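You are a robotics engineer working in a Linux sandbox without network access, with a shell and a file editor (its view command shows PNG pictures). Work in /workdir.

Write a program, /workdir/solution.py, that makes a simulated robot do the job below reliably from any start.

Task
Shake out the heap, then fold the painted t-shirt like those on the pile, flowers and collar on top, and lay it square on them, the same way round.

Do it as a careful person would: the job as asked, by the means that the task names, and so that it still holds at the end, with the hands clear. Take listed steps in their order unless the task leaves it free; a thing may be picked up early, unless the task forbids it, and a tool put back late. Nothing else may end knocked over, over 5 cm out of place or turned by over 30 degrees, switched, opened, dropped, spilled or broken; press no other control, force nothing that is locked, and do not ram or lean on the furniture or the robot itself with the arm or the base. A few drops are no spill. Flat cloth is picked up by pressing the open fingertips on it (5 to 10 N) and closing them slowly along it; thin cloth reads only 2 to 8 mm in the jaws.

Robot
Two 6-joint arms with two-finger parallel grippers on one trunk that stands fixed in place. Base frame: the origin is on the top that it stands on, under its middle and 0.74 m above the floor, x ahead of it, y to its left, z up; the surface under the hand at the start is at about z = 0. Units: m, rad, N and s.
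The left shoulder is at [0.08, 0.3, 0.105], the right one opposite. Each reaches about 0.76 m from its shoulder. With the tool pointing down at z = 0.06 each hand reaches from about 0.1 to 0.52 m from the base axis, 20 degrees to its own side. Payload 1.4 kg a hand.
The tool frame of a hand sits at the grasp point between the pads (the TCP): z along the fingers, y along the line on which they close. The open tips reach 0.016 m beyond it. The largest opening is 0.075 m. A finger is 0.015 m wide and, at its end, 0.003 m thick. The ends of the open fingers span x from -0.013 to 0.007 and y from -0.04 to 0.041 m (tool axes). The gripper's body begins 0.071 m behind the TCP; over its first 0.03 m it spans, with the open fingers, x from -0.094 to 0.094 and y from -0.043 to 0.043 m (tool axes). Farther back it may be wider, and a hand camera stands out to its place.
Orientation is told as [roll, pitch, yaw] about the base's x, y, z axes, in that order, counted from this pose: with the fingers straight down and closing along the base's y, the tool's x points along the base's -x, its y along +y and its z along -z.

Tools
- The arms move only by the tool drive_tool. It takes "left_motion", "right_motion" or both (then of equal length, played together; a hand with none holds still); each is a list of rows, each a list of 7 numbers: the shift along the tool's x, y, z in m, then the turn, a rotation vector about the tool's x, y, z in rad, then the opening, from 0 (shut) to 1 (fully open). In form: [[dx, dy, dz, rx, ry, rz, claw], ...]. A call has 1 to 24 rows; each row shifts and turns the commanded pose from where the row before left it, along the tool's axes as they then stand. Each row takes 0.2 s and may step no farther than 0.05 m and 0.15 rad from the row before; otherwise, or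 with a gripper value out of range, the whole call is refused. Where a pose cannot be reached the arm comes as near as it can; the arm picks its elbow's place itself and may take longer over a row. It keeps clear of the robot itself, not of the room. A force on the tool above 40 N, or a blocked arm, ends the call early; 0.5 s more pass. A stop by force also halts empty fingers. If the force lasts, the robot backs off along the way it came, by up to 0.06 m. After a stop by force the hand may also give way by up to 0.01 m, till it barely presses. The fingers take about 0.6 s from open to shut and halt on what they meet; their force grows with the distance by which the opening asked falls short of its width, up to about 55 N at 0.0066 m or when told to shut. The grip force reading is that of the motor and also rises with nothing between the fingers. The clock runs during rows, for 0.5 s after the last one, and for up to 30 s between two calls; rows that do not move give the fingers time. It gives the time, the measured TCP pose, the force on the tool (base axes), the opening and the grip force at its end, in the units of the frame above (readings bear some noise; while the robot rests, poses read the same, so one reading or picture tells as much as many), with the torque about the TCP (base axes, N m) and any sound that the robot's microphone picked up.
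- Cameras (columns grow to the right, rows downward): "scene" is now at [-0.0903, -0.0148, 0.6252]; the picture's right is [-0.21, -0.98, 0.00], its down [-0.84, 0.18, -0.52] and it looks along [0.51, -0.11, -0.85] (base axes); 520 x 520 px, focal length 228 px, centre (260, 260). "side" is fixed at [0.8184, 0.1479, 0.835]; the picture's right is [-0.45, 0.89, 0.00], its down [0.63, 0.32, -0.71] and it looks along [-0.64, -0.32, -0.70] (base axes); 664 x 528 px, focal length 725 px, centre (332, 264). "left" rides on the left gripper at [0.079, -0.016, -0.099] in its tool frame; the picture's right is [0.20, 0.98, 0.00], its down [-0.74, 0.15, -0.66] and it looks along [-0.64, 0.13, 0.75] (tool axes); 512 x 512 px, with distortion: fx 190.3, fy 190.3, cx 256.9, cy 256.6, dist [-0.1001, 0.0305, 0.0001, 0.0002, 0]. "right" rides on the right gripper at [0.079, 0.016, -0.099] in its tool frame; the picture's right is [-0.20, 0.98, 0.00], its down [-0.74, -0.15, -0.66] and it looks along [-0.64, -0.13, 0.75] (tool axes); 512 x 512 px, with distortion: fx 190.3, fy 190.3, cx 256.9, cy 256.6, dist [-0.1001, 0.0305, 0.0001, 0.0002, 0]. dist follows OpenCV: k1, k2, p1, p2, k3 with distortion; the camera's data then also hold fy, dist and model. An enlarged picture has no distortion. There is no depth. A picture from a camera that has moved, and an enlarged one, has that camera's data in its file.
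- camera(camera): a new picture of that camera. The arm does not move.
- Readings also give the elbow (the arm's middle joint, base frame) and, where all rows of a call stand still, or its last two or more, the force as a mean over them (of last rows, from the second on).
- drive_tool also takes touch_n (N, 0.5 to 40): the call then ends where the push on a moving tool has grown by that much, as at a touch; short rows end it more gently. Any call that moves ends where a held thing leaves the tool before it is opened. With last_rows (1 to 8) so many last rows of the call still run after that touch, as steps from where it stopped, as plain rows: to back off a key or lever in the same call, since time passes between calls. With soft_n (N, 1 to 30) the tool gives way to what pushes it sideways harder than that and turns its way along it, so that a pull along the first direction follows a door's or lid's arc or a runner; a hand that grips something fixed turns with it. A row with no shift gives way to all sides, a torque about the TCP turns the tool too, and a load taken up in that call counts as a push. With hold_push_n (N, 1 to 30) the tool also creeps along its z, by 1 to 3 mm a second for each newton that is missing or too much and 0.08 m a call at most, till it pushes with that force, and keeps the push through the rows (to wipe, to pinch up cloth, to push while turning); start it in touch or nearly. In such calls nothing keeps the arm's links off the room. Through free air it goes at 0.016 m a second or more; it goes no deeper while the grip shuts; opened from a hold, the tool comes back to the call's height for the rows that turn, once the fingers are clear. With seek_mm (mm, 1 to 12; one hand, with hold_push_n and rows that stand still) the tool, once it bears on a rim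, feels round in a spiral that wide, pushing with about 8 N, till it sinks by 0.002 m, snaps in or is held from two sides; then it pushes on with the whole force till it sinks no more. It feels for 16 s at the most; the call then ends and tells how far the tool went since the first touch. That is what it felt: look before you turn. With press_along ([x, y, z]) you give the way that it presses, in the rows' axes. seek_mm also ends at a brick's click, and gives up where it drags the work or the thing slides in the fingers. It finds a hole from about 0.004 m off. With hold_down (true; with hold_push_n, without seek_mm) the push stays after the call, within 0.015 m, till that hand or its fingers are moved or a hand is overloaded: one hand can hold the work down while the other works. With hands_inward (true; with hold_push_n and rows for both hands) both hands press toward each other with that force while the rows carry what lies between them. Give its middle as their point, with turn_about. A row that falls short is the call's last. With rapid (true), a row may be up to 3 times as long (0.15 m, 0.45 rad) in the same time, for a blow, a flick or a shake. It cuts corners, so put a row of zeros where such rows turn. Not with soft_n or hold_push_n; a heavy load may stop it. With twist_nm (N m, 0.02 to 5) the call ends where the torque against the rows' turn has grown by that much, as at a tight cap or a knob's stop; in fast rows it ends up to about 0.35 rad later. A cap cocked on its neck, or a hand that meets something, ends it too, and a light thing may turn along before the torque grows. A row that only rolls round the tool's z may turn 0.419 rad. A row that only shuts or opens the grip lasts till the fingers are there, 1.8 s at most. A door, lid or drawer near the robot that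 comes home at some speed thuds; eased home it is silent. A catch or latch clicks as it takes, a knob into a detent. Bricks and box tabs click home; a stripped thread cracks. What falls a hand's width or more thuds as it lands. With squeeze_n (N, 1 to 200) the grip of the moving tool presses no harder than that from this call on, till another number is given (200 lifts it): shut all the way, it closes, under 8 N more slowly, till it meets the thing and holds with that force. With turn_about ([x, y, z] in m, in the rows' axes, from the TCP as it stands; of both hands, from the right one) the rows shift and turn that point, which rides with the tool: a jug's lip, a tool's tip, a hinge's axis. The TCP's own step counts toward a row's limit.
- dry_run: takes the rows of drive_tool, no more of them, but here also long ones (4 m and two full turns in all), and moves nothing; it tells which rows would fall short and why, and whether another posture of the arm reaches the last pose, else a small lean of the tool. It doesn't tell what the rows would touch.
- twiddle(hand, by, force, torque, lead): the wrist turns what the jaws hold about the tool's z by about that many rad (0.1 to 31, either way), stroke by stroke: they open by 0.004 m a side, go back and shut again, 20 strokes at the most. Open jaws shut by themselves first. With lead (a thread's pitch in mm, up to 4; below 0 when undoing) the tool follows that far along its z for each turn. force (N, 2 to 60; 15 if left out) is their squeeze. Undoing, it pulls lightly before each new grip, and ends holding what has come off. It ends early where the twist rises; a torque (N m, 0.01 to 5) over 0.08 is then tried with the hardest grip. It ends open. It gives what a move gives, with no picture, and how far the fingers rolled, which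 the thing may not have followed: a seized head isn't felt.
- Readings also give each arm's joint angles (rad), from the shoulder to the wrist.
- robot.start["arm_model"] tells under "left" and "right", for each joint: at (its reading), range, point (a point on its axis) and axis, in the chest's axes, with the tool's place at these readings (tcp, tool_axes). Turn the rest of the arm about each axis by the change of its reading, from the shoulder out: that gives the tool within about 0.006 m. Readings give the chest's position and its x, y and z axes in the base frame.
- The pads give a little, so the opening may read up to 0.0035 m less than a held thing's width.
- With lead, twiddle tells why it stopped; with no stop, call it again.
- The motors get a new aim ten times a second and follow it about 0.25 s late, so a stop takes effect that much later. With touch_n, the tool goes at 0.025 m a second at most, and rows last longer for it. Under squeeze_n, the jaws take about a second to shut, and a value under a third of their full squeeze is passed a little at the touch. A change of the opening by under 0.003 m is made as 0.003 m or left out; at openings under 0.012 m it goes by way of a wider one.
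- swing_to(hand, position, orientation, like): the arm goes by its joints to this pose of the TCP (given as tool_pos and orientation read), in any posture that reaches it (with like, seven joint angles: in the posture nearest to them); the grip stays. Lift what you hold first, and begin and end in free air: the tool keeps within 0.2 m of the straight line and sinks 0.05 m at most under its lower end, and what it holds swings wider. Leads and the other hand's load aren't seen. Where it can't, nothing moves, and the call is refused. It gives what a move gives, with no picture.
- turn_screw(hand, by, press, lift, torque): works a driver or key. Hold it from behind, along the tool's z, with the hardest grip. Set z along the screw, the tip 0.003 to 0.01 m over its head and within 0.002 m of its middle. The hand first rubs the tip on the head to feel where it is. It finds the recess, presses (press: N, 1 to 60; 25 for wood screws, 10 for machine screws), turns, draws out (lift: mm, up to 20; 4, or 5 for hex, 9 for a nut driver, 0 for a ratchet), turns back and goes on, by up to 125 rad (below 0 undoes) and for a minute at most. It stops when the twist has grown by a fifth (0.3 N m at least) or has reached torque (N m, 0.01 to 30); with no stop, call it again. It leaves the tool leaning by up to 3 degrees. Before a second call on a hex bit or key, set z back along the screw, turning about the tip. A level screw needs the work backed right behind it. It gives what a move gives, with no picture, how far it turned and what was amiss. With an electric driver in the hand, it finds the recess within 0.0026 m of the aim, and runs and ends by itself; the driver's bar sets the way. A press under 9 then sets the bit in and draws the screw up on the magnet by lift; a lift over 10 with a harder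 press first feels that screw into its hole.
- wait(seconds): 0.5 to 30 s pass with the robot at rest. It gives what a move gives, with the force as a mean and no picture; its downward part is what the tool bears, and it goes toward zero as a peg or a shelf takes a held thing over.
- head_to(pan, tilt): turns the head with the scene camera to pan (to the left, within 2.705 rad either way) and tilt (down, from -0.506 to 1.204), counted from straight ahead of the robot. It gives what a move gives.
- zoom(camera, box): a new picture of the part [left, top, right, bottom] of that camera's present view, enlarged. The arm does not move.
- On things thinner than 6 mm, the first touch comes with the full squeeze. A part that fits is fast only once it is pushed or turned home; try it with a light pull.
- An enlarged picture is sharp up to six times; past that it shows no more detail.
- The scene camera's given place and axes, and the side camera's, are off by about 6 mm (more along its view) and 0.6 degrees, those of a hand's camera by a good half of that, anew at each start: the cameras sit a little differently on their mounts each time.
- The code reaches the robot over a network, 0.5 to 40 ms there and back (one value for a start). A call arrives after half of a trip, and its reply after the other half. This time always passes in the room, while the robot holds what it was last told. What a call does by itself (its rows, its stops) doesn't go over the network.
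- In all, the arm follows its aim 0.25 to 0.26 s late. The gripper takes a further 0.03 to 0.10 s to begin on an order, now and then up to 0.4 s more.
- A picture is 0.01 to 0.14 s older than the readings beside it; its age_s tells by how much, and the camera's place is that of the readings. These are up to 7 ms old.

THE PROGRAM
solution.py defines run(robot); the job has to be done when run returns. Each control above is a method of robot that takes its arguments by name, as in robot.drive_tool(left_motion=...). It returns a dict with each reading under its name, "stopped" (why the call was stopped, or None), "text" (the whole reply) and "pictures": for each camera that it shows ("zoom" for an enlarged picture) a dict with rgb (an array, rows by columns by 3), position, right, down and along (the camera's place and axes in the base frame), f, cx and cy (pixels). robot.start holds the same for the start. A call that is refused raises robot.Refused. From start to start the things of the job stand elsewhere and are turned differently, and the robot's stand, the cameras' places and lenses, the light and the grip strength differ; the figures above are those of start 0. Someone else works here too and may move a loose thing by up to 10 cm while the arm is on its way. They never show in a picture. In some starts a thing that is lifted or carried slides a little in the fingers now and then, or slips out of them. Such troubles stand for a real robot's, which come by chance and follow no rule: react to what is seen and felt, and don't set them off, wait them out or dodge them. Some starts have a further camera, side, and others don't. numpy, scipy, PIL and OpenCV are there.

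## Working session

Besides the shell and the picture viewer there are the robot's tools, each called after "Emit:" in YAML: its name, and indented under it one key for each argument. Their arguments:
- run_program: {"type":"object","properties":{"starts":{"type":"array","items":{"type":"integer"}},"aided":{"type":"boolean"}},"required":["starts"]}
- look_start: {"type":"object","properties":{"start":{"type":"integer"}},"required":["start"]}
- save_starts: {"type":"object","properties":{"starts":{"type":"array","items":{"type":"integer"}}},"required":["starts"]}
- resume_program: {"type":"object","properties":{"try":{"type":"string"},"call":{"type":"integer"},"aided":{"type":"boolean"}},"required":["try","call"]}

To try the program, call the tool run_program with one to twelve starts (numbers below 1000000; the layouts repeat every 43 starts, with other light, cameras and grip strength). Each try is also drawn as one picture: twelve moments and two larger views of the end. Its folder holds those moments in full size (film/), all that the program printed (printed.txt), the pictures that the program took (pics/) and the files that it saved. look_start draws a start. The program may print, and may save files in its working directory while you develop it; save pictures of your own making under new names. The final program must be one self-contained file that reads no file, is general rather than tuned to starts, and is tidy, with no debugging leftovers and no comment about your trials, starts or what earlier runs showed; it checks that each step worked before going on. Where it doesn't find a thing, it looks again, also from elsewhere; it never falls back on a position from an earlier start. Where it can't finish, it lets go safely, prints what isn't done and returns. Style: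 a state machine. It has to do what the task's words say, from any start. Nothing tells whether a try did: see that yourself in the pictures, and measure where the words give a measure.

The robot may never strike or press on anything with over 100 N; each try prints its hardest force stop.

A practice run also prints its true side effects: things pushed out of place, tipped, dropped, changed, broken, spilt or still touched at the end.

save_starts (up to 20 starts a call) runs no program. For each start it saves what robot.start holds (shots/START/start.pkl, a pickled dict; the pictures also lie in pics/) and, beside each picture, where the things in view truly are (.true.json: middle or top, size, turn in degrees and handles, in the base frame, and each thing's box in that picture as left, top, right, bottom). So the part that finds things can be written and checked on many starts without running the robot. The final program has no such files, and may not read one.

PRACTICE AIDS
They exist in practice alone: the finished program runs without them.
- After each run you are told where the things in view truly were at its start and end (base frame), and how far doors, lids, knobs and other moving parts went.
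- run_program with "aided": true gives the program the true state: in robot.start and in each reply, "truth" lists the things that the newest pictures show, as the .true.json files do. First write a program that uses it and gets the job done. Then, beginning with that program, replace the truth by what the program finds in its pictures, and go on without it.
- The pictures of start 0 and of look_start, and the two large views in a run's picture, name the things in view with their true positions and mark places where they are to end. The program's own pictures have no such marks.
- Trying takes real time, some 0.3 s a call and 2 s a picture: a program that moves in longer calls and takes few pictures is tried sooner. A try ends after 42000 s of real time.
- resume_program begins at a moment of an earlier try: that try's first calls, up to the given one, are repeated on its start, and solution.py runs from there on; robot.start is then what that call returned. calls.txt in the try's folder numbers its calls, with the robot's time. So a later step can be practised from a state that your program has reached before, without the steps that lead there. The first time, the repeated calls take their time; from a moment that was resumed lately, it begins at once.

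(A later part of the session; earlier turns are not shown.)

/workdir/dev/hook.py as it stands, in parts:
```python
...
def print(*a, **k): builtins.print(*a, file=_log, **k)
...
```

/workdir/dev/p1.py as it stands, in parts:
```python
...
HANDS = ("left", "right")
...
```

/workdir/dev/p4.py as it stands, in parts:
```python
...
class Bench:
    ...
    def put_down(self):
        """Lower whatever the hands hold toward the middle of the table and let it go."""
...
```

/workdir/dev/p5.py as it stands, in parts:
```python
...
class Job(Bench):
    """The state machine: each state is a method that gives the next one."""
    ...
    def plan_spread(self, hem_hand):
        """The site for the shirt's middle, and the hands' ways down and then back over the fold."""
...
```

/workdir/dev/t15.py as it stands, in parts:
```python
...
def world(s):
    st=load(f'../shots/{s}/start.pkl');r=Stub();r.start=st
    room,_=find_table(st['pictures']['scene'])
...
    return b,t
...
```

```bash
cd /workdir/dev && cat p4.py
```

```text
# ---------------------------------------------------------- handling cloth

class Sight:
    """The shirt in one view: its cells, the tips of its outline, and whether it shows flowers."""

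    def __init__(self, view, mask):
        self.view, self.grid, self.mask = view, view.grid, mask
        self.middle = self.grid.xy[mask].mean(0)
        self.flowers = self.grid.xy[mask & view.yellow]
        self.rim = self.grid.outline(mask)
        disc = np.mgrid[-1:1.01:0.2, -1:1.01:0.2].reshape(2, -1).T
        disc = disc[norm(disc) < 1.01] * 0.04
        covered = self.grid.sample(mask, self.rim[:, None] + disc)
        share = ndimage.uniform_filter1d(covered.mean(1), 5, mode="wrap")
        peaks = np.flatnonzero((share == ndimage.minimum_filter1d(share, 25, mode="wrap")) & (share < 0.43))
        self.corners = []
        for i in peaks[np.argsort(share[peaks])]:
            if all(norm(self.rim[i] - corner[0]) > 0.015 for corner in self.corners):
                self.corners.append((self.rim[i], unit(covered[i] @ disc), share[i]))


class Site:
    """A place and direction on the table at which a move, told in its own frame, is made."""

    def __init__(self, origin, angle):
        self.origin, self.angle = origin, np.asarray(angle)

    def __call__(self, points):
        points = np.asarray(points, float)
        if self.angle.ndim:
            points = points[..., None, :]
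        return at(self.origin + spun(points[..., :2], self.angle), points[..., 2])


class Bench:
    """The robot at its table: what it sees, and the moves that it makes with cloth."""

    def __init__(self, robot):
        self.eye = Eye(robot)
        self.room, self.grid = self.eye.room, self.eye.GRID
        self.arms = Arms(robot, self.eye)
        self.reach = self.arms.reach
        self.pile = None
        self.holding = set()

    def look(self):
        view = self.eye.view()
        self.pile.follow(view)
        table = self.room.inside(self.grid.xy) > -0.15
        parts = blobs(morph(view.cloth & table & ~self.pile.mask(self.grid), cv2.MORPH_OPEN, 2), 1500)
        if not parts:
            raise Setback("the shirt is not to be seen")
        return Sight(view, parts[0])

    def grips(self, spots, slack=0.6):
        """For each hand's (point, way of closing) the pose to pinch in, and what these cost together."""
        options = {hand: (self.arms.aim(hand)[0], self.arms.aim(hand)[1][None], np.zeros(1)) for hand in HANDS}
        for hand, (point, closing) in spots.items():
            axes, costs = self.arms.pinch_options(hand, point, closing, slack)
            risk = 100 * (self.room.inside(point) < 0.02) + 100 * (point[2] < 0.02 and self.pile.distance(point) < 0.025)
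            options[hand] = point, axes[:60], costs[:60] + risk
        left, right = options["left"], options["right"]
        costs = left[2][:, None] + right[2] + 300 * crowding((left[0], left[1][:, None]), (right[0], right[1][None]))
        best = dict(zip(HANDS, np.unravel_index(costs.argmin(), costs.shape)))
        return {hand: (options[hand][0], options[hand][1][best[hand]]) for hand in spots}, costs.min()

    def pinch(self, grips, opening=0.04, force=7.0):
        """Press the open fingertips on the cloth, close them slowly along it and lift a little."""
        arms = self.arms

        def each(height):
            return {hand: (point + lag[hand] + height * UP, None, None) for hand, (point, _) in grips.items()}

        def pressed(share, jaw=None):
            return {hand: (point + lag[hand] - share * (0.004 + force * arms.give(hand, (point, axes))) * UP, None, jaw)
                    for hand, (point, axes) in grips.items()}

        lag = dict.fromkeys(grips, 0)
        arms.travel(**{hand: (point + 0.045 * UP, axes, opening) for hand, (point, axes) in grips.items()})
        lag = {hand: at(point - arms.pose(hand)[0], 0) for hand, (point, _) in grips.items()}
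        self.holding |= set(grips)
        arms.move(leg(0.02, **each(0.006)), leg(rows=3, **pressed(0.9)))
        try:
            arms.move(leg(rows=7, **pressed(1.15, 0.0)), leg(rows=2, **pressed(1.0)))
        except Setback:
            arms.move(leg(rows=3, **pressed(1.0, 0.0)))
        arms.move(leg(0.02, **each(0.03)))
        self.check_hold()

    def check_hold(self):
        if any(self.arms.width(hand) < 0.001 for hand in self.holding):
            raise Setback("a hand holds no cloth")

    def release(self, *hands, rise=0.06):
        arms = self.arms
        opening = leg(rows=3, **{hand: (arms.aim(hand)[0] + 0.003 * UP, None, 0.04) for hand in hands})
        arms.move_best([opening, leg(0.03, **{hand: (arms.aim(hand)[0] + share * rise * UP, None, None) for hand in hands})]
                       for share in (1, 0.5, 0))
        self.holding -= set(hands)

    def unfit(self, xy):
        """How bad a place on the table is for cloth to lie."""
        xy = xy[..., :2]
        feet = np.minimum(np.minimum(norm(xy - BASE["left"]), norm(xy - BASE["right"])), norm(xy)) - 0.06
        walls = self.room.from_walls(xy)
        room = np.array([self.pile.distance(xy) - 0.01, feet, self.room.inside(xy), walls - 0.03, xy[..., 0] - 0.04])
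        return (30 * (-room).clip(0) + 2 * (0.04 - room).clip(0, 0.04)).sum(0)

    def sites(self, ways, cloth, angles, later):
        """Sites at which the hands can follow their ways, the cloth finds room and later points are in reach."""
        x, y, angle = (a.ravel() for a in np.meshgrid(np.arange(0.12, 0.56, 0.015), np.arange(-0.33, 0.34, 0.015), angles))
        origin, costs = np.c_[x, y], 0.5 * np.hypot(x - 0.3, y)

        def reaching(site, points):
            return sum(np.min([self.reach.cost(hand, site(each)) for hand in HANDS if key != OTHER[hand]], 0).max(0)
                       for key, each in points.items())

        def crowded(site):
            points = {hand: site(ways[hand]) if hand in ways else self.arms.aim(hand)[0] for hand in HANDS}
            return 50 * crowding(*[(point, self.holding_axes(hand, point)) for hand, point in points.items()]).max(0)

        for term, keep in ((lambda site: reaching(site, {hand: way[[0, -1]] for hand, way in ways.items()}), 12000),
                           (lambda site: reaching(site, ways) + reaching(site, later) + self.unfit(site(cloth)).sum(0), 500),
                           (crowded, 500)):
            costs = costs + term(Site(origin, angle))
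            best = np.argsort(costs)[:keep]
            origin, angle, costs = origin[best], angle[best], costs[best]
        for _ in range(6):
            best = costs.argmin()
            yield Site(origin[best], angle[best]), costs[best]
            costs = costs + 0.5 * (norm(origin - origin[best]) + 0.2 * np.abs(angle - angle[best]) < 0.04)

    def site(self, ways, cloth, angles, later):
        """The best of the sites whose ways the arms can really take, and its cost."""
        tried = []
        for site, cost in self.sites(ways, np.array(cloth), np.radians(angles), later):
            fault = self.arms.plan(self.along({hand: site(way) for hand, way in ways.items()}), 1)[2]
            tried.append((cost + 200 * fault, site))
            if fault < 0.002:
                break
        return min(tried, key=lambda each: each[0])[::-1]

    @staticmethod
    def holding_axes(hand, point):
        """Axes for hanging cloth, the fingers pointing the more outward the higher and farther they are."""
        tilt = np.minimum(2.4 * point[..., 2] + 3 * (norm(point[..., :2] - BASE[hand]) - 0.48).clip(0), 1.3)
        return tool_axes(hand, point, tilt[..., None] * [1, 0, 0])

    def along(self, ways, step=0.06, curved=False):
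        """Legs that take held cloth through each hand's points."""
        return [leg(step, curved=curved, **{hand: (point, self.holding_axes(hand, point), None) for hand, point in zip(ways, points)})
                for points in zip(*ways.values())]

    def hoist(self, ways):
        """Lift held cloth to the first points of the ways, straight or else by going up them backward."""
        heres = {hand: self.arms.aim(hand)[0] for hand in ways}
        last = len(next(iter(ways.values()))) - 1
        routes = []
        for join in dict.fromkeys((0, 1, last // 2, last)):
            for rise in (0.12, 0.04):
                first = {hand: (at(here + 0.15 * (ways[hand][join] - here), here[2] + rise), None, None) for hand, here in heres.items()}
                routes.append([leg(0.07, **first), *self.along({hand: way[join::-1] for hand, way in ways.items()}, 0.07)])
        self.arms.move_best(routes)
        self.check_hold()

    def shake(self, ways, times=2):
        """Jerk the hanging cloth down and up along the first stretch of the ways."""
        dips = {hand: [way[0] + 0.13 * unit(way[1] - way[0]), way[0]] for hand, way in ways.items()}
        rest = leg(**{hand: (None, None, None) for hand in ways})
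        self.arms.move(*[*self.along(dips, 0.14), rest] * times)
        self.check_hold()

    def draw(self, ways, step=0.06):
        """Lay hanging cloth down by drawing it along the table."""
        self.arms.move(*self.along({hand: way[1:] for hand, way in ways.items()}, step))
        self.check_hold()

    def fold(self, grips, ends, arch):
        """Pinch, carry the pinched points over in an arch to their ends, and let go."""
        self.pinch(grips)
        legs = []
        for angle in np.radians([50, 80, 110, 140, 180]):
            goals = {}
            for hand, (point, _) in grips.items():
                height = 0.02 + arch * np.sin(angle) * norm(ends[hand] - point[:2]) / 2
                goals[hand] = at(point[:2] + (ends[hand] - point[:2]) * (1 - np.cos(angle)) / 2, height), None, None
            legs.append(leg(0.04, **goals))
        self.arms.move(*legs)
        self.check_hold()
        self.release(*grips)

    def put_down(self):
        """Lower whatever the hands hold toward the middle of the table and let it go."""
        arms = self.arms
        heres = {hand: arms.aim(hand)[0] for hand in self.holding}
        if any(here[2] > 0.12 and arms.width(hand) > 0.001 for hand, here in heres.items()):
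            spots = {hand: np.array([0.28, 0.12 * SIDE[hand] * (len(heres) - 1), 0.1]) for hand in heres}
            arms.move_best([self.along({hand: [at(here + share * (spots[hand] - here), 0.1), spots[hand]]
                                        for hand, here in heres.items()}) for share in (0.9, 0.5, 0.0)])
        if heres:
            self.release(*heres, rise=0.04)
```

```bash
cd /workdir/dev && cat p5.py; cat hook.py e3.py e5.py mk.sh fk.sh t15.py
```

```text
# ----------------------------------------------------------------- the job

class Job(Bench):
    """The state machine: each state is a method that gives the next one."""
    FOLD = 0.092
    HOLD = "cuff"

    def __init__(self, robot):
        super().__init__(robot)
        self.face_down = False
        self.tried = []

    def survey(self):
        self.arms.park()
        calibrate(self.arms, self.eye)
        self.pile = Pile(self.eye, self.eye.view())
        return self.judge

    def recover(self):
        self.put_down()
        return self.judge

    def judge(self):
        """Look how the shirt lies and choose what to do with it."""
        self.arms.park()
        self.sight = sight = self.look()
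        self.lie = lie = Lie(self.grid, sight.mask, sight.corners)
        if lie.misfit > 0.0075:
            return self.shake_out
        if self.face_down and lie.side_fold() is not None:
            return self.fold_side
        return self.spread

    # Shaking out: the lowest point of hanging cloth is one of its corners, and the lowest point
    # when it hangs by that one is the corner across from it.

    def pinch_corner(self, corners, hands, inset=0.02):
        """Pinch the first of the corners that one of the hands can take; gives that hand."""
        for point, inward, _ in corners:
            spot = at(point + inset * inward, 0), across(inward)
            grips, cost = min((self.grips({hand: spot}) for hand in hands), key=lambda each: each[1])
            if cost < 4:
                self.tried.append(point)
                self.pinch(grips)
                return next(iter(grips))
        raise Setback("no corner of the shirt is in reach")

    def plan_trail(self, hand, taker):
        """A way for one hand to lay the hanging shirt's tail where the taker can pinch it; its site and cost."""
        way = np.linspace([0.0, 0.0, 0.55], [-0.35, 0.0, 0.25], 4)
        tail = np.array([[0.0, 0.0, 0.0], [-0.1, 0.07, 0.0], [-0.1, -0.07, 0.0], [-0.2, 0.06, 0.0], [-0.2, -0.06, 0.0], [-0.28, 0.0, 0.0]])
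        if hand == taker:
            way, tail = np.vstack([way, [-0.3, 0.0, 0.1]]), np.vstack([tail, [-0.36, 0.05, 0.0], [-0.36, -0.05, 0.0]])
        site, cost = self.site({hand: way}, tail, np.arange(-50, 51, 10) - 90 * SIDE[hand], {taker: tail[:3]})
        return {hand: site(way)}, site, cost

    def trail(self, hand, taker):
        """Hang the shirt from one hand, shake it, lay its tail on the table and pinch that."""
        ways, site, _ = self.plan_trail(hand, taker)
        self.hoist(ways)
        self.shake(ways)
        self.draw(ways, 0.07)
        if hand == taker:
            self.release(hand, rise=0.03)
            self.arms.park()
        corners = [corner for corner in self.look().corners if norm(corner[0] - site.origin) < 0.3]
        self.pinch_corner(sorted(corners, key=lambda corner: 0.1 * corner[2] - corner[0] @ heading(site.angle))[:2], [taker])

    def shake_out(self):
        sight = self.sight
        self.face_down = False

        def rank(corner):
            return corner[2] - norm(corner[0] - sight.middle) + sum(norm(corner[0] - old) < 0.03 for old in self.tried[-4:])

        hand = min(HANDS, key=lambda hand: self.plan_trail(hand, hand)[2] + self.room.hemmed_in[hand])
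        corners = [(self.eye.at_height(point, 0.015), inward, share) for point, inward, share in sorted(sight.corners, key=rank)]
        self.pinch_corner(corners + [(sight.middle, heading(0.0), 1.0)], [hand], 0.025)
        self.trail(hand, hand)
        self.trail(hand, OTHER[hand])
        return self.lay_across

    def lay_across(self):
        """Hang the shirt between two opposite corners, shake it and lay it down doubled."""
        def ways(span):
            return {hand: np.linspace([0.33, SIDE[hand] * span / 2, 0.35], [0.0, SIDE[hand] * span / 2, 0.05], 4) for hand in HANDS}

        cloth = [(x, side * y, 0) for x, y in ((0.02, 0.08), (0.02, 0.2), (0.14, 0.18), (0.27, 0.12), (0.27, 0.04)) for side in (1, -1)]
        span = 0.49
        site, _ = self.site(ways(span), cloth, np.arange(-80, 81, 8), {"any": [(x, side * y, 0) for x, y in ((-0.01, 0.24), (0.26, 0.12)) for side in (1, -1)]})
        self.hoist({hand: site(way) for hand, way in ways(span).items()})
        span -= 2 * max(span - norm(self.arms.pose("left")[0] - self.arms.pose("right")[0]) - 0.012, 0)
        placed = {hand: site(way) for hand, way in ways(span).items()}
        self.shake(placed)
        self.draw(placed)
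        self.release(*HANDS)
        return self.judge

    # Spreading and folding

    def spot(self, name, side):
        """Where and how to pinch a point of the pattern, or None if it does not lie free."""
        lie, sight = self.lie, self.sight
        own = np.array(lie.SPOTS[name]) * [side, 1]
        if not lie.lies_free(own):
            return None
        point, inner = lie.placed(lie.fit, np.array([own, own + 0.01 * np.array(lie.INWARD[name]) * [side, 1]]))
        if name == "shoulder":
            point = sight.rim[norm(sight.rim - point).argmin()]
            return at(point + 0.018 * unit(inner - lie.placed(lie.fit, own[None])[0]), 0), across(unit(inner - point))
        tip, inward, _ = min(sight.corners, key=lambda corner: norm(corner[0] - point))
        return (at(tip + 0.02 * inward, 0), across(inward)) if norm(tip - point) < 0.05 else None

    def spread(self):
        """Hang the shirt by one side, lay it down, and fold that side over in the same move."""
        lie, options = self.lie, []
        for side in (1, -1):
            spots = self.spot("hem", side), self.spot(self.HOLD, side)
            if any(spot is None for spot in spots):
                continue
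            middle, inner, chest = np.array([[0.16 * side, -0.27], [0.15 * side, -0.27], [0.0, -0.15]])
            face_up = (len(self.sight.flowers) > 20) == (lie.turned_over(middle) == lie.turned_over(chest))
            if self.face_down is None:
                face_up = lie.turned_over(middle) == lie.turned_over(chest)
            inward = np.diff(lie.placed(lie.fit, np.array([middle, inner])), axis=0)[0]
            for hem_hand in HANDS:
                grips, cost = self.grips({hem_hand: spots[0], OTHER[hem_hand]: spots[1]})
                ahead = across(inward) @ (grips["left"][0] - grips["right"][0])[:2] > 0
                if cost < 8:
                    options.append((0.3 * cost + 2 * (face_up == ahead) + 2.5 * (hem_hand == "left"), hem_hand, grips))
        if not options:
            return self.shake_out
        _, hem_hand, grips = min(options, key=lambda option: option[0])
        site, ways, overs = self.plan_spread(hem_hand)
        self.face_down = False
        self.pinch(grips)
        self.hoist(ways)
        self.shake(ways)
        chest = np.mgrid[-0.08:0.08:0.008, -0.1:0.06:0.008].reshape(2, -1).T
        hem, top = ways[hem_hand][0], ways[OTHER[hem_hand]][0]
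        flowers = self.eye.sees_flowers(top + (chest[:, :1] + 0.11) * unit(hem - top) + (chest[:, 1:] - 0.18) * UP)
        self.draw(ways)
        self.draw(overs, 0.035)
        self.release(*HANDS)
        self.face_down = True if flowers else None
        return self.judge

    def plan_spread(self, hem_hand):
        """The site for the shirt's middle, and the hands' ways down and then back over the fold."""
        top = -SIDE[hem_hand]
        hem = [(0.27, -0.13, 0.47), (0.13, -0.155, 0.325), (0.0, -0.18, 0.175), (-0.125, -0.2, 0.035), (-0.085, -0.2, 0.05), (-0.045, -0.2, 0.02)]
        if self.HOLD == "cuff":
            other = [(0.205, 0.185, 0.47), (0.09, 0.16, 0.355), (-0.025, 0.135, 0.24), (-0.135, 0.11, 0.125), (-0.03, 0.11, 0.11), (0.04, 0.11, 0.025)]
        else:
            hem = [(0.27, -0.2, 0.42), (0.14, -0.2, 0.29), (0.01, -0.2, 0.16)] + hem[3:]
            other = [(x + 0.0, 0.175, z) for x, _, z in hem[:3]] + [(-0.115, 0.17, 0.03), (-0.085, 0.17, 0.04), (-0.055, 0.17, 0.02)]
        ways = {hem_hand: np.array(hem) * [1, top, 1], OTHER[hem_hand]: np.array(other) * [1, top, 1]}
        cloth = np.array([(-0.09, 0.215), (-0.09, 0), (-0.09, -0.215), (0.03, -0.215), (0.16, -0.215), (0.16, -0.14), (0.16, -0.07),
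                          (0.16, 0.0), (0.2, 0.03), (0.25, 0.115), (0.15, 0.18), (0.03, 0.215)]) * [1, top]
        later = {hem_hand: np.array([[0.146, -0.2 * top, 0]]), OTHER[hem_hand]: np.array([[0.23, 0.11 * top, 0]])}
        site, _ = self.site(ways, at(cloth, 0), np.arange(-60, 91, 5), later)
        return site, {hand: site(way[:4]) for hand, way in ways.items()}, {hand: site(way[3:]) for hand, way in ways.items()}

    def fold_side(self):
        """Fold the second side over, along a line at the pile's width from the first fold."""
        lie = self.lie
        spots = [self.spot(name, -lie.side_fold()) for name in ("hem", "cuff")]
        if any(spot is None for spot in spots):
            return self.spread
        grips, cost = min((self.grips(dict(zip(HANDS, order))) for order in (spots, spots[::-1])), key=lambda each: each[1])
        if cost > 8:
            return self.spread
        normal, line = heading(lie.fit[3]), lie.fit[4] - 2 * self.FOLD
        ends = {hand: point[:2] + (2 * (line - point[:2] @ normal) - 0.007) * normal for hand, (point, _) in grips.items()}
        self.collar = np.diff(lie.placed(lie.fit, np.array([[0, -0.4], [0, 0.0]])), axis=0)[0]
        self.face_down = False
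        self.fold(grips, ends, 0.6)
        return self.fold_half

    def fold_half(self):
        self.arms.park()
        self.look()
        return None


# ================================================================ development hooks
import builtins, os, re, time, pickle
np.set_printoptions(precision=3, suppress=True, linewidth=220)
_log = open('log.txt', 'w', buffering=1)
def print(*a, **k): builtins.print(*a, file=_log, **k)
START = int(re.findall(r'start(\d+)', os.getcwd())[-1])
class Spy:
    def __init__(s, robot):
        s._r = robot; s.start = robot.start; s.Refused = robot.Refused; s.n = 0; s.clock = 0; s.truth = robot.start.get('truth'); s.t0 = time.time()
    def __getattr__(s, name):
        def call(**k):
            t = time.time(); out = getattr(s._r, name)(**k); s.n += 1
            if out.get('truth'): s.truth = out['truth']
            if 'clock' in out:
                extra = [l for l in out['text'].split('\n') if not l.startswith(('left_', 'right_', 'chest', 'clock', 'head', 'stops so')) and 'joints allow' not in l]
                hs = [h for h in HANDS if h + '_motion' in k]
                print(f'  [{s.n} {name} wall {time.time()-t:.0f} dt {out["clock"]-s.clock:.1f} t {out["clock"]}]', *[f'{h[0].upper()} {out[h+"_tool_pos"]} F{out[h+"_wrist_force"]} w {out[h+"_grip_width"]}' for h in hs], *(['!!', extra] if extra else []))
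                s.clock = out['clock']
            return out
        return call
    def shirt(s):
        return next((t for t in s.truth or [] if t['name'].startswith('painted t')), None)
_count = [0]
def keep(name, obj):
    _count[0] += 1
    f = f'k{_count[0]:03d}_{name}'
    print('KEEP', f)
    if isinstance(obj, np.ndarray): cv2.imwrite(f + '.jpg', obj[..., ::-1], [cv2.IMWRITE_JPEG_QUALITY, 92])
    else: pickle.dump(obj, open(f + '.pkl', 'wb'))
def _mark(im,g,lie):
    P=lambda c:np.round(g.cell(c)[...,::-1]).astype(np.int32)
    for p in P(lie.placed(lie.fit,lie.RIM)): cv2.circle(im,tuple(p.tolist()),1,(255,255,0),-1)
class Dev(Job):
    def __init__(s,robot):
        s.robot=robot;super().__init__(robot);s.state='start'
    def look(s):
        g=super().look();t=s.robot.shirt()
        im=g.view.rgb.copy();P=lambda c:tuple(s.grid.cell(c)[::-1].astype(int).tolist())
        for c,d,_ in g.corners: cv2.circle(im,P(c),7,(255,0,255),1)
        cv2.drawContours(im,cv2.findContours(s.pile.mask(s.grid).astype('u1'),0,1)[0],-1,(0,255,0),1)
        txt=''
        if s.state=='judge' and s.grid.area(g.mask)>0.05:
            lie=Lie(s.grid,g.mask,g.corners);_mark(im,s.grid,lie);txt=f'{lie.misfit*1000:.1f}'
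        if t:
            for i,c in enumerate(t['own_corners']+[t['neck']]): cv2.circle(im,P(c),3,[(255,0,0),(255,0,0),(0,255,0),(0,255,0),(255,255,255)][i],-1)
            print('TRUTH',t['own_corners'],t['neck'],t['lies_open'],t['top_z'])
        print('LOOK',s.state,txt,'area',round(s.grid.area(g.mask),3),'pile',s.pile.middle,round(np.degrees(s.pile.angle)))
        im=im[70:440,110:530].copy();cv2.putText(im,f's{START} {txt}',(290,16),0,0.55,(200,0,0),2)
        keep(s.state,im);keep(s.state,dict(pic=g.view.picture,truth=s.robot.truth,pile={k:v for k,v in vars(s.pile).items() if k!='eye'},n=s.robot.n,face_down=s.face_down))
        return g
    def survey(s):
        out=super().survey();eye,arms=s.eye,s.arms
        pickle.dump(dict(err=eye.error,aerr=arms.error,tb=eye.table_blue,room=vars(eye.room),whole=eye.whole,pile={k:v for k,v in vars(s.pile).items() if k!='eye'}),open('cal.pkl','wb'))
        return out
    def site(s,*a):
        t=time.process_time();o=super().site(*a);print('SITE',list(a[0]),o[0].origin,np.degrees(o[0].angle).round(),round(o[1],2),'cpu',round(time.process_time()-t,2));return o
    def shake(s,ways,*a):
        super().shake(ways,*a)
        if len(ways)==2: keep('hang',s.robot.camera(camera='scene')['pictures']['scene']['rgb'][:400,60:460])
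    def pinch(s,grips,*a,**k):
        print('PINCH',{h:(p[:2],attitude(h,p,R).round(2)) for h,(p,R) in grips.items()});super().pinch(grips,*a,**k)
_plan,_best=Arms.plan,Arms.move_best
_faults=[]
def _logged(s,legs,*a):
    out=_plan(s,legs,*a);_faults.append((round(float(out[2]),3),{h:w[-1][0].round(2) for h,w in out[0].items()}))
    return out
def _moved(s,routes,**k):
    _faults.clear()
    try: _best(s,routes,**k)
    finally:
        if _faults[0][0]>0.004: print('  faults',[f for f,_ in _faults],_faults[0][1])
Arms.plan,Arms.move_best=_logged,_moved
def drive(job,state,steps):
    import traceback
    for _ in range(steps):
        if state is None: break
        job.state=state.__name__;print('STATE',job.state,'call',job.robot.n,'t',job.robot.clock,'wall',round(time.time()-job.robot.t0))
        try: state=state()
        except Setback as e:
            print('SETBACK',e);state=job.recover if job.state!='recover' else None
        except Exception:
            print(traceback.format_exc());break
        if time.time()-job.robot.t0>WALL and job.state=='judge': break
WALL=3000
def run(robot):
    job=Dev(Spy(robot));job.HOLD='shoulder' if START in (3,16,21) else 'cuff'
    drive(job,job.survey,14)
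#!/bin/bash
cd /workdir/dev; cat p[0-9].py hook.py "$@" > ../solution.py; python3 -m py_compile ../solution.py && echo built
#!/bin/bash
# usage: fk.sh lines starts...
n=$1; shift
for s in "$@"; do t=$(date +%s); python3 /workdir/dev/fake.py $s 2>&1 | tail -4; echo "== $s $(( $(date +%s)-t ))s"; grep -v '^  \[\|KEEP\|TRUTH\|^LOOK' /tmp/fake_start$s/log.txt | cut -c1-150|head -$n; done
exec(open('lib.py').read())
import time
class Stub: pass
def world(s):
    st=load(f'../shots/{s}/start.pkl');r=Stub();r.start=st
    room,_=find_table(st['pictures']['scene'])
    t=true_pile(s);p=Pile.__new__(Pile);p.middle=np.array(t['centre'][:2]);p.size=np.array([0.189,0.229]);p.angle=np.radians(t['yaw'])
    b=Job.__new__(Job);b.room=room;b.grid=Eye.GRID;e=Eye.__new__(Eye);e.room=room;e.whole=st['pictures']['scene'];e.error=np.zeros(6);b.eye=e;b.arms=Arms(r,e);b.reach=b.arms.reach;b.holding=set();b.pile=p
    return b,t
if __name__=='__main__':
  for s in range(33):
    b,t=world(s)
    o=np.argsort(bearing(b.room.normals))
    print(s,b.pile.middle,np.degrees(b.pile.angle).round(),[(int(np.degrees(bearing(b.room.normals[k]))),round(b.room.offsets[k],2),'W' if b.room.walled[k] else '') for k in o if b.room.normals[k,0]>-0.5].__repr__().replace('np.float64',''),[round(float(b.room.clearance(b.arms.balls(h))),3) for h in HANDS])
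```

```bash
cd /workdir/dev && cat fake.py lib.py mont.py t14.py; ls ../runs | tail -30
```

```text
"""A kinematic stand-in robot for catching plain programming errors before a real try."""
import pickle,sys,os,numpy as np,cv2
from scipy.spatial.transform import Rotation as Rot
class Fake:
    class Refused(Exception): pass
    def __init__(s,start,pic=None):
        s.start=pickle.load(open(f'/workdir/shots/{start}/start.pkl','rb'));s.start['truth']=__import__('json').load(open(f'/workdir/shots/{start}/pics/000_scene.true.json'))['things'];s.o=dict(s.start);s.pic=pic or s.start['pictures']['scene'];s.t=0;g=sorted(__import__('glob').glob(f'/workdir/runs/*_start{start}/k002_heap.pkl'));s.pic=pickle.load(open(g[0],'rb'))['pic'] if g else s.pic;s.cmd={}
    def head_to(s,**k): return dict(s.o)
    def wait(s,**k): return dict(s.o)
    def camera(s,**k): return dict(pictures={'scene':s.pic},text='')
    def zoom(s,camera,box):
        k=520/(box[2]-box[0]);p=dict(s.pic)
        p['rgb']=cv2.warpAffine(p['rgb'],np.array([[k,0,-box[0]*k],[0,k,-box[1]*k]]),(520,520));p['f']*=k;p['cx']=(p['cx']-box[0])*k;p['cy']=(p['cy']-box[1])*k
        return dict(pictures={'zoom':p},text='')
    def drive_tool(s,**k):
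        D=np.diag([-1.,1,-1]);m=3 if k.get('rapid') else 1
        for h in('left','right'):
            if h+'_motion' not in k: continue
            p=np.array(s.cmd.get(h,s.o[h+'_tool_pos']));R=Rot.from_euler('xyz',s.o[h+'_orientation']).as_matrix()@D
            assert 1<=len(k[h+'_motion'])<=24
            for r in k[h+'_motion']:
                assert np.linalg.norm(r[:3])<=0.05*m and np.linalg.norm(r[3:6])<=0.15*m,r
                p=p+R@r[:3];R=R@Rot.from_rotvec(r[3:6]).as_matrix()
            
            s.cmd[h]=p.copy();p[2]=max(p[2],0.016);s.o[h+'_tool_pos']=p.round(4).tolist();s.o[h+'_orientation']=Rot.from_matrix(R@D).as_euler('xyz').tolist();s.o[h+'_grip_width']=round(max(0.003,r[6]*0.075),4)
            n=len(k[h+'_motion'])
        s.t+=0.5+0.2*n;s.o['clock']=round(s.t,1)
        return dict(s.o)
if __name__=='__main__':
    st=int(sys.argv[1]);d=f'/tmp/fake_start{st}';os.makedirs(d,exist_ok=True);os.chdir(d)
    for f in os.listdir(d): os.remove(f)
    sys.path.insert(0,'/workdir');import solution
    solution.run(Fake(st))
import pickle,sys,glob,json,os
for f in sorted(glob.glob('/workdir/dev/p[0-9].py')): exec(open(f).read())
from mont import mont
np.set_printoptions(precision=3,suppress=True,linewidth=200)
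def mkeye(run):
    d=pickle.load(open(run+'/cal.pkl','rb'));e=Eye.__new__(Eye)
    e.error,e.table_blue,e.whole=d['err'],d['tb'],d['whole'];r=d['room'];e.room=Room(r['normals'],r['offsets'],r['walled'])
    return e
def load(f): return pickle.load(open(f,'rb'))
def start_of(r): return int(r.rstrip('/').split('start')[-1])
def true_pile(s): return max([t for t in json.load(open(f'/workdir/shots/{s}/pics/000_scene.true.json'))['things'] if t['name'].startswith('folded')],key=lambda t:t['centre'][2])
import sys,cv2,numpy as np,os
def mont(files,out,cols=3,size=520):
    ims=[]
    for f in files:
        im=cv2.imread(f) if isinstance(f,str) else f
        k=size/max(im.shape[:2]);im=cv2.resize(im,None,fx=k,fy=k,interpolation=cv2.INTER_AREA if k<1 else cv2.INTER_CUBIC)
        c=np.zeros((size,size,3),'u1');c[:im.shape[0],:im.shape[1]]=im[:size,:size]
        if isinstance(f,str): cv2.putText(c,os.path.basename(f)[:-4],(4,16),0,0.55,(0,0,255),2)
        ims.append(c)
    while len(ims)%cols: ims.append(ims[0]*0)
    cv2.imwrite(out,np.vstack([np.hstack(ims[i:i+cols]) for i in range(0,len(ims),cols)]))
if __name__=='__main__':
    mont(sys.argv[3:],'/workdir/dev/m.png',int(sys.argv[1]),int(sys.argv[2]))
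exec(open('lib.py').read())
import time
def views(pats):
    for pat in pats:
      for f in sorted(glob.glob(pat)):
        d=load(f)
        if not isinstance(d,dict) or 'pic' not in d: continue
        run=os.path.dirname(f)
        try: e=mkeye(run)
        except Exception: continue
        b=Bench.__new__(Bench);b.eye=e;b.room=e.room;b.grid=e.GRID
        v=View(e,d['pic'])
        try: b.pile=Pile(e,View(e,load(sorted(glob.glob(run+'/k*.pkl'))[0])['pic']))
        except Exception as x: continue
        m=blobs(morph(v.cloth&(b.room.inside(b.grid.xy)>-0.15)&~b.pile.mask(b.grid),cv2.MORPH_OPEN,2),1500)
        if m: yield f,d,b,v,m[0]
def drawlie(im,g,lie):
    P=lambda c:np.round(g.cell(c)[...,::-1]).astype(np.int32)
    for p in P(lie.placed(lie.fit,lie.RIM)): cv2.circle(im,tuple(p.tolist()),1,(255,255,0),-1)
    for k,c in(('hem',(255,0,0)),('cuff',(0,255,0))):
        for p in P(lie.placed(lie.fit,np.array(lie.SPOTS[k])*[[1,1],[-1,1]])): cv2.circle(im,tuple(p.tolist()),7,c,1)
if __name__=='__main__':
  ims=[]
  for f,d,b,v,m in views(sys.argv[1:]):
    if b.grid.area(m)<0.06: continue
    t0=time.time();lie=Lie(b.grid,m,b.corners(m));dt=time.time()-t0
    im=v.rgb.copy();drawlie(im,b.grid,lie)
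    t=next((t for t in d['truth'] or [] if t['name'].startswith('painted t')),None)
    if t:
        for i,c in enumerate(t['own_corners']): cv2.circle(im,tuple(b.grid.cell(c)[::-1].astype(int).tolist()),3,[(255,0,0),(0,255,0)][i//2],-1)
    im=im[80:450,110:530,::-1].copy()
    cv2.putText(im,f'{f[8:-4].replace("_start"," s")} {lie.misfit*1000:.1f} a{b.grid.area(m):.3f}',(3,14),0,0.5,(0,0,200),2);ims.append(im)
  print(len(ims),dt);mont(ims,'m.png',4,370)
008_start9
009_start0
009_start1
010_start0
010_start11
010_start2
010_start21
010_start7
010_start9
011_start0
011_start16
011_start2
011_start3
011_start7
011_start9
012_start2
012_start26
012_start9
013_start0
013_start16
013_start17
013_start2
013_start21
013_start3
013_start7
013_start9
014_start0
014_start1
014_start15
014_start7
```

```bash
cd /workdir/dev && cat > t17.py <<'E'
exec(open('t15.py').read().split("if __name__")[0])
import sys
for s in map(int,sys.argv[1:]):
    b,t=world(s)
    for h in HANDS: b.arms.sent[h]=b.arms.rests[h]
    for hold in ('cuff','shoulder'):
        b.HOLD=hold
        for hh in HANDS:
            o=Job.site
            res=[]
            def site(*a):
                r=o(b,*a);res.append(r);return r
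            b.site=site
            t0=time.time();site_,ways,overs=b.plan_spread(hh)
            print(s,hold,'hem',hh,site_.origin,np.degrees(site_.angle).round(),round(res[0][1],2),round(time.time()-t0,1))
E
python3 t17.py 0 2 3 7 9 11 16 21
```

```text
0 cuff hem left [ 0.3   -0.135] 50.0 0.44 0.1
0 cuff hem right [ 0.255 -0.075] 25.0 0.06 0.1
0 shoulder hem left [ 0.27 -0.06] 15.0 0.04 0.1
0 shoulder hem right [ 0.27  -0.045] 15.0 0.11 0.1
2 cuff hem left [0.24  0.195] -10.0 2.32 0.1
2 cuff hem right [ 0.255 -0.015] 40.0 0.2 0.1
2 shoulder hem left [ 0.3  -0.15] 55.0 0.22 0.1
2 shoulder hem right [ 0.285 -0.12 ] 55.0 0.18 0.1
3 cuff hem left [0.27 0.15] -10.0 1.5 0.2
3 cuff hem right [ 0.285 -0.03 ] 40.0 0.09 0.1
3 shoulder hem left [0.285 0.   ] 15.0 0.17 0.1
3 shoulder hem right [ 0.3   -0.105] 60.0 0.13 0.1
7 cuff hem left [ 0.39 -0.18] 40.0 0.72 0.1
7 cuff hem right [0.21 0.03] 20.0 0.36 0.1
7 shoulder hem left [0.24 0.  ] 20.0 0.64 0.1
7 shoulder hem right [0.225 0.015] 20.0 0.85 0.1
9 cuff hem left [ 0.345 -0.045] 55.0 6.54 0.2
9 cuff hem right [ 0.315 -0.09 ] 55.0 0.67 0.1
9 shoulder hem left [ 0.315 -0.105] 60.0 0.32 0.1
9 shoulder hem right [ 0.3   -0.105] 60.0 0.17 0.1
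11 cuff hem left [0.285 0.015] -35.0 0.01 0.1
11 cuff hem right [0.3 0. ] 30.0 0.0 0.1
11 shoulder hem left [0.3  0.09] -60.0 0.26 0.1
11 shoulder hem right [0.3   0.015] 35.0 0.08 0.1
16 cuff hem left [0.3   0.015] 30.0 0.84 0.1
16 cuff hem right [ 0.27  -0.015] 40.0 0.14 0.1
16 shoulder hem left [ 0.27 -0.03] 15.0 0.12 0.1
16 shoulder hem right [ 0.24  -0.015] 20.0 0.34 0.1
21 cuff hem left [0.3   0.165] -5.0 0.4 0.1
21 cuff hem right [0.3 0. ] 30.0 0.0 0.1
21 shoulder hem left [0.285 0.   ] 15.0 0.1 0.1
21 shoulder hem right [0.3 0. ] 30.0 0.03 0.1
```

```bash
cd /workdir/dev && python3 - <<'E'
s=open('p5.py').read()
s=s.replace("""        self.put_down()
        return self.judge
""","""        self.put_down()
        return self.judge if self.pile else self.survey
""")
open('p5.py','w').write(s)
E
./mk.sh e3.py e5.py && ./fk.sh 12 2
```

```text
built
== 2 8s
STATE survey call 2 t 0.0 wall 2
  faults [0.03, 0.0] {'right': array([ 0.2 , -0.23,  0.04])}
  faults [0.027, 0.0] {'right': array([ 0.37, -0.16,  0.04])}
  faults [0.044, 0.011, 0.0] {'right': array([ 0.34, -0.3 ,  0.04])}
  faults [0.044, 0.011, 0.0] {'right': array([ 0.48, -0.19,  0.04])}
STATE judge call 78 t 77.9 wall 5
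STATE shake_out call 79 t 77.9 wall 5
SITE ['left'] [ 0.3   -0.015] -90.0 0.01 cpu 0.05
SITE ['right'] [0.12 0.21] 140.0 3.53 cpu 0.13
PINCH {'left': (array([0.1  , 0.086]), array([0.15, 0.15, 0.78]))}
SITE ['left'] [ 0.3   -0.015] -90.0 0.01 cpu 0.05
PINCH {'left': (array([0.172, 0.044]), array([ 0.  , -0.  ,  0.33]))}
```

Emit:
run_program:
  starts: [0,2,3,7,9,11,16,21]
  aided: true

```text
start 0: the program ran to its end; ended at 240 s after 146 calls; force stops 0; side effects: none; picture: runs/015_start0/film.png
truly, at the start (base frame, m): painted t-shirt middle [0.298, -0.049, 0.028], its own corners (two of the hem, then the upper outer ends) [[0.298, 0.017, 0.002], [0.222, -0.035, 0.002], [0.205, -0.071, 0.001], [0.365, 0.016, 0.001]], the middle of its top edge [0.305, -0.15, 0.002], 20% lying open; folded blue t-shirt middle [0.589, -0.306, 0.031], turned 146.0 degrees; folded blue t-shirt middle [0.591, -0.314, 0.01], turned 143.0 degrees
truly, at the end (base frame, m): painted t-shirt middle [0.263, -0.097, 0.015], its own corners (two of the hem, then the upper outer ends) [[0.212, 0.171, 0.01], [0.367, 0.012, 0.012], [0.284, -0.293, 0.008], [0.384, -0.076, 0.001]], the middle of its top edge [0.296, -0.27, 0.044], 39% lying open; folded blue t-shirt middle [0.589, -0.306, 0.031], turned 146.0 degrees; folded blue t-shirt middle [0.591, -0.314, 0.01], turned 143.0 degrees

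start 2: the program ran to its end; ended at 143 s after 93 calls; force stops 0; side effects: painted tee is still touched; picture: runs/015_start2/film.png
truly, at the start (base frame, m): painted t-shirt middle [0.194, 0.111, 0.028], its own corners (two of the hem, then the upper outer ends) [[0.149, 0.063, 0.002], [0.24, 0.049, 0.002], [0.278, 0.064, 0.001], [0.101, 0.109, 0.001]], the middle of its top edge [0.258, 0.19, 0.002], 20% lying open; folded blue t-shirt middle [0.542, 0.139, 0.031], turned 162.0 degrees; folded blue t-shirt middle [0.546, 0.131, 0.01], turned 159.0 degrees; pink painted ornament middle [0.412, -0.405, 0.56], turned -110.0 degrees
truly, at the end (base frame, m): painted t-shirt middle [0.249, 0.074, 0.028], its own corners (two of the hem, then the upper outer ends) [[0.186, 0.308, 0.044], [0.459, 0.183, 0.006], [0.37, -0.101, 0.006], [0.117, 0.053, 0.121]], the middle of its top edge [0.222, 0.054, 0.002], 59% lying open; folded blue t-shirt middle [0.542, 0.139, 0.031], turned 162.0 degrees; folded blue t-shirt middle [0.546, 0.131, 0.01], turned 159.0 degrees

start 3: the program ran to its end; ended at 214 s after 138 calls; force stops 0; side effects: none; picture: runs/015_start3/film.png
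truly, at the start (base frame, m): painted t-shirt middle [0.213, 0.117, 0.028], its own corners (two of the hem, then the upper outer ends) [[0.278, 0.118, 0.002], [0.225, 0.193, 0.002], [0.188, 0.21, 0.001], [0.279, 0.051, 0.001]], the middle of its top edge [0.111, 0.108, 0.002], 20% lying open; folded blue t-shirt middle [0.558, 0.186, 0.031], turned 147.0 degrees; folded blue t-shirt middle [0.56, 0.178, 0.01], turned 145.0 degrees
truly, at the end (base frame, m): painted t-shirt middle [0.443, -0.049, 0.017], its own corners (two of the hem, then the upper outer ends) [[0.557, -0.005, 0.002], [0.596, -0.04, 0.007], [0.447, -0.09, 0.008], [0.522, -0.03, 0.056]], the middle of its top edge [0.302, -0.135, 0.009], 34% lying open; folded blue t-shirt middle [0.558, 0.186, 0.031], turned 147.0 degrees; folded blue t-shirt middle [0.56, 0.178, 0.01], turned 145.0 degrees

start 7: the program ran to its end; ended at 171 s after 119 calls; force stops 0; side effects: none; picture: runs/015_start7/film.png
truly, at the start (base frame, m): painted t-shirt middle [0.254, -0.009, 0.027], its own corners (two of the hem, then the upper outer ends) [[0.245, -0.003, 0.001], [0.27, -0.056, 0.001], [0.286, -0.092, 0.002], [0.216, 0.075, 0.001]], the middle of its top edge [0.234, -0.114, 0.003], 24% lying open; folded blue t-shirt middle [0.487, -0.223, 0.031], turned 110.0 degrees; folded blue t-shirt middle [0.484, -0.231, 0.01], turned 108.0 degrees
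truly, at the end (base frame, m): painted t-shirt middle [0.267, 0.041, 0.007], its own corners (two of the hem, then the upper outer ends) [[0.202, 0.292, 0.002], [0.362, 0.078, 0.007], [0.2, -0.224, 0.008], [0.435, 0.187, 0.005]], the middle of its top edge [0.38, -0.067, 0.002], 61% lying open; folded blue t-shirt middle [0.489, -0.223, 0.031], turned 110.0 degrees; folded blue t-shirt middle [0.485, -0.231, 0.01], turned 108.0 degrees

start 9: the program ran to its end; ended at 151 s after 105 calls; force stops 0; side effects: none; picture: runs/015_start9/film.png
truly, at the start (base frame, m): painted t-shirt middle [0.186, 0.112, 0.027], its own corners (two of the hem, then the upper outer ends) [[0.179, 0.104, 0.001], [0.234, 0.123, 0.001], [0.273, 0.135, 0.002], [0.099, 0.084, 0.001]], the middle of its top edge [0.289, 0.08, 0.003], 24% lying open; folded blue t-shirt middle [0.496, 0.227, 0.031], turned 166.0 degrees; folded blue t-shirt middle [0.5, 0.221, 0.01], turned 164.0 degrees
truly, at the end (base frame, m): painted t-shirt middle [0.331, -0.139, 0.008], its own corners (two of the hem, then the upper outer ends) [[0.503, -0.321, 0.005], [0.38, -0.101, 0.013], [0.209, -0.155, 0.028], [0.533, -0.034, 0.006]], the middle of its top edge [0.277, 0.027, 0.002], 59% lying open; folded blue t-shirt middle [0.496, 0.227, 0.031], turned 166.0 degrees; folded blue t-shirt middle [0.5, 0.221, 0.01], turned 164.0 degrees

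start 11: the program ran to its end; ended at 422 s after 388 calls; force stops 0; side effects: none; picture: runs/015_start11/film.png
truly, at the start (base frame, m): painted t-shirt middle [0.187, 0.146, 0.027], its own corners (two of the hem, then the upper outer ends) [[0.182, 0.136, 0.001], [0.231, 0.168, 0.001], [0.266, 0.188, 0.002], [0.108, 0.098, 0.001]], the middle of its top edge [0.294, 0.139, 0.003], 24% lying open; folded blue t-shirt middle [0.38, 0.403, 0.031], turned -131.0 degrees; folded blue t-shirt middle [0.388, 0.404, 0.01], turned -134.0 degrees
truly, at the end (base frame, m): painted t-shirt middle [0.187, 0.146, 0.027], its own corners (two of the hem, then the upper outer ends) [[0.182, 0.136, 0.001], [0.231, 0.168, 0.001], [0.266, 0.188, 0.002], [0.108, 0.098, 0.001]], the middle of its top edge [0.294, 0.139, 0.003], 24% lying open; folded blue t-shirt middle [0.38, 0.403, 0.031], turned -131.0 degrees; folded blue t-shirt middle [0.388, 0.404, 0.01], turned -134.0 degrees

start 16: the program ran to its end; ended at 238 s after 150 calls; force stops 0; side effects: none; picture: runs/015_start16/film.png
truly, at the start (base frame, m): painted t-shirt middle [0.273, -0.037, 0.027], its own corners (two of the hem, then the upper outer ends) [[0.282, -0.041, 0.001], [0.247, 0.005, 0.001], [0.223, 0.038, 0.002], [0.327, -0.111, 0.001]], the middle of its top edge [0.27, 0.07, 0.003], 24% lying open; folded blue t-shirt middle [0.535, -0.264, 0.031], turned 153.0 degrees; folded blue t-shirt middle [0.538, -0.272, 0.01], turned 150.0 degrees
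truly, at the end (base frame, m): painted t-shirt middle [0.25, -0.03, 0.016], its own corners (two of the hem, then the upper outer ends) [[0.263, -0.237, 0.003], [0.327, -0.226, 0.024], [0.171, 0.078, 0.03], [0.363, 0.073, 0.002]], the middle of its top edge [0.134, 0.133, 0.025], 37% lying open; folded blue t-shirt middle [0.535, -0.264, 0.031], turned 153.0 degrees; folded blue t-shirt middle [0.538, -0.272, 0.01], turned 150.0 degrees

start 21: the program ran to its end; ended at 215 s after 141 calls; force stops 0; side effects: none; picture: runs/015_start21/film.png
truly, at the start (base frame, m): painted t-shirt middle [0.194, 0.111, 0.028], its own corners (two of the hem, then the upper outer ends) [[0.147, 0.065, 0.002], [0.237, 0.048, 0.002], [0.276, 0.061, 0.001], [0.1, 0.112, 0.001]], the middle of its top edge [0.26, 0.188, 0.002], 20% lying open; folded blue t-shirt middle [0.613, 0.212, 0.031], turned -176.0 degrees; folded blue t-shirt middle [0.619, 0.207, 0.01], turned -178.0 degrees
truly, at the end (base frame, m): painted t-shirt middle [0.276, 0.001, 0.011], its own corners (two of the hem, then the upper outer ends) [[0.429, -0.147, 0.02], [0.372, -0.189, 0.016], [0.216, 0.094, 0.006], [0.224, 0.093, 0.027]], the middle of its top edge [0.196, 0.177, 0.005], 47% lying open; folded blue t-shirt middle [0.617, 0.208, 0.031], turned -176.0 degrees; folded blue t-shirt middle [0.623, 0.204, 0.01], turned -179.0 degrees; teal painted ornament middle [0.522, -0.405, 0.59], turned 180.0 degrees
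```

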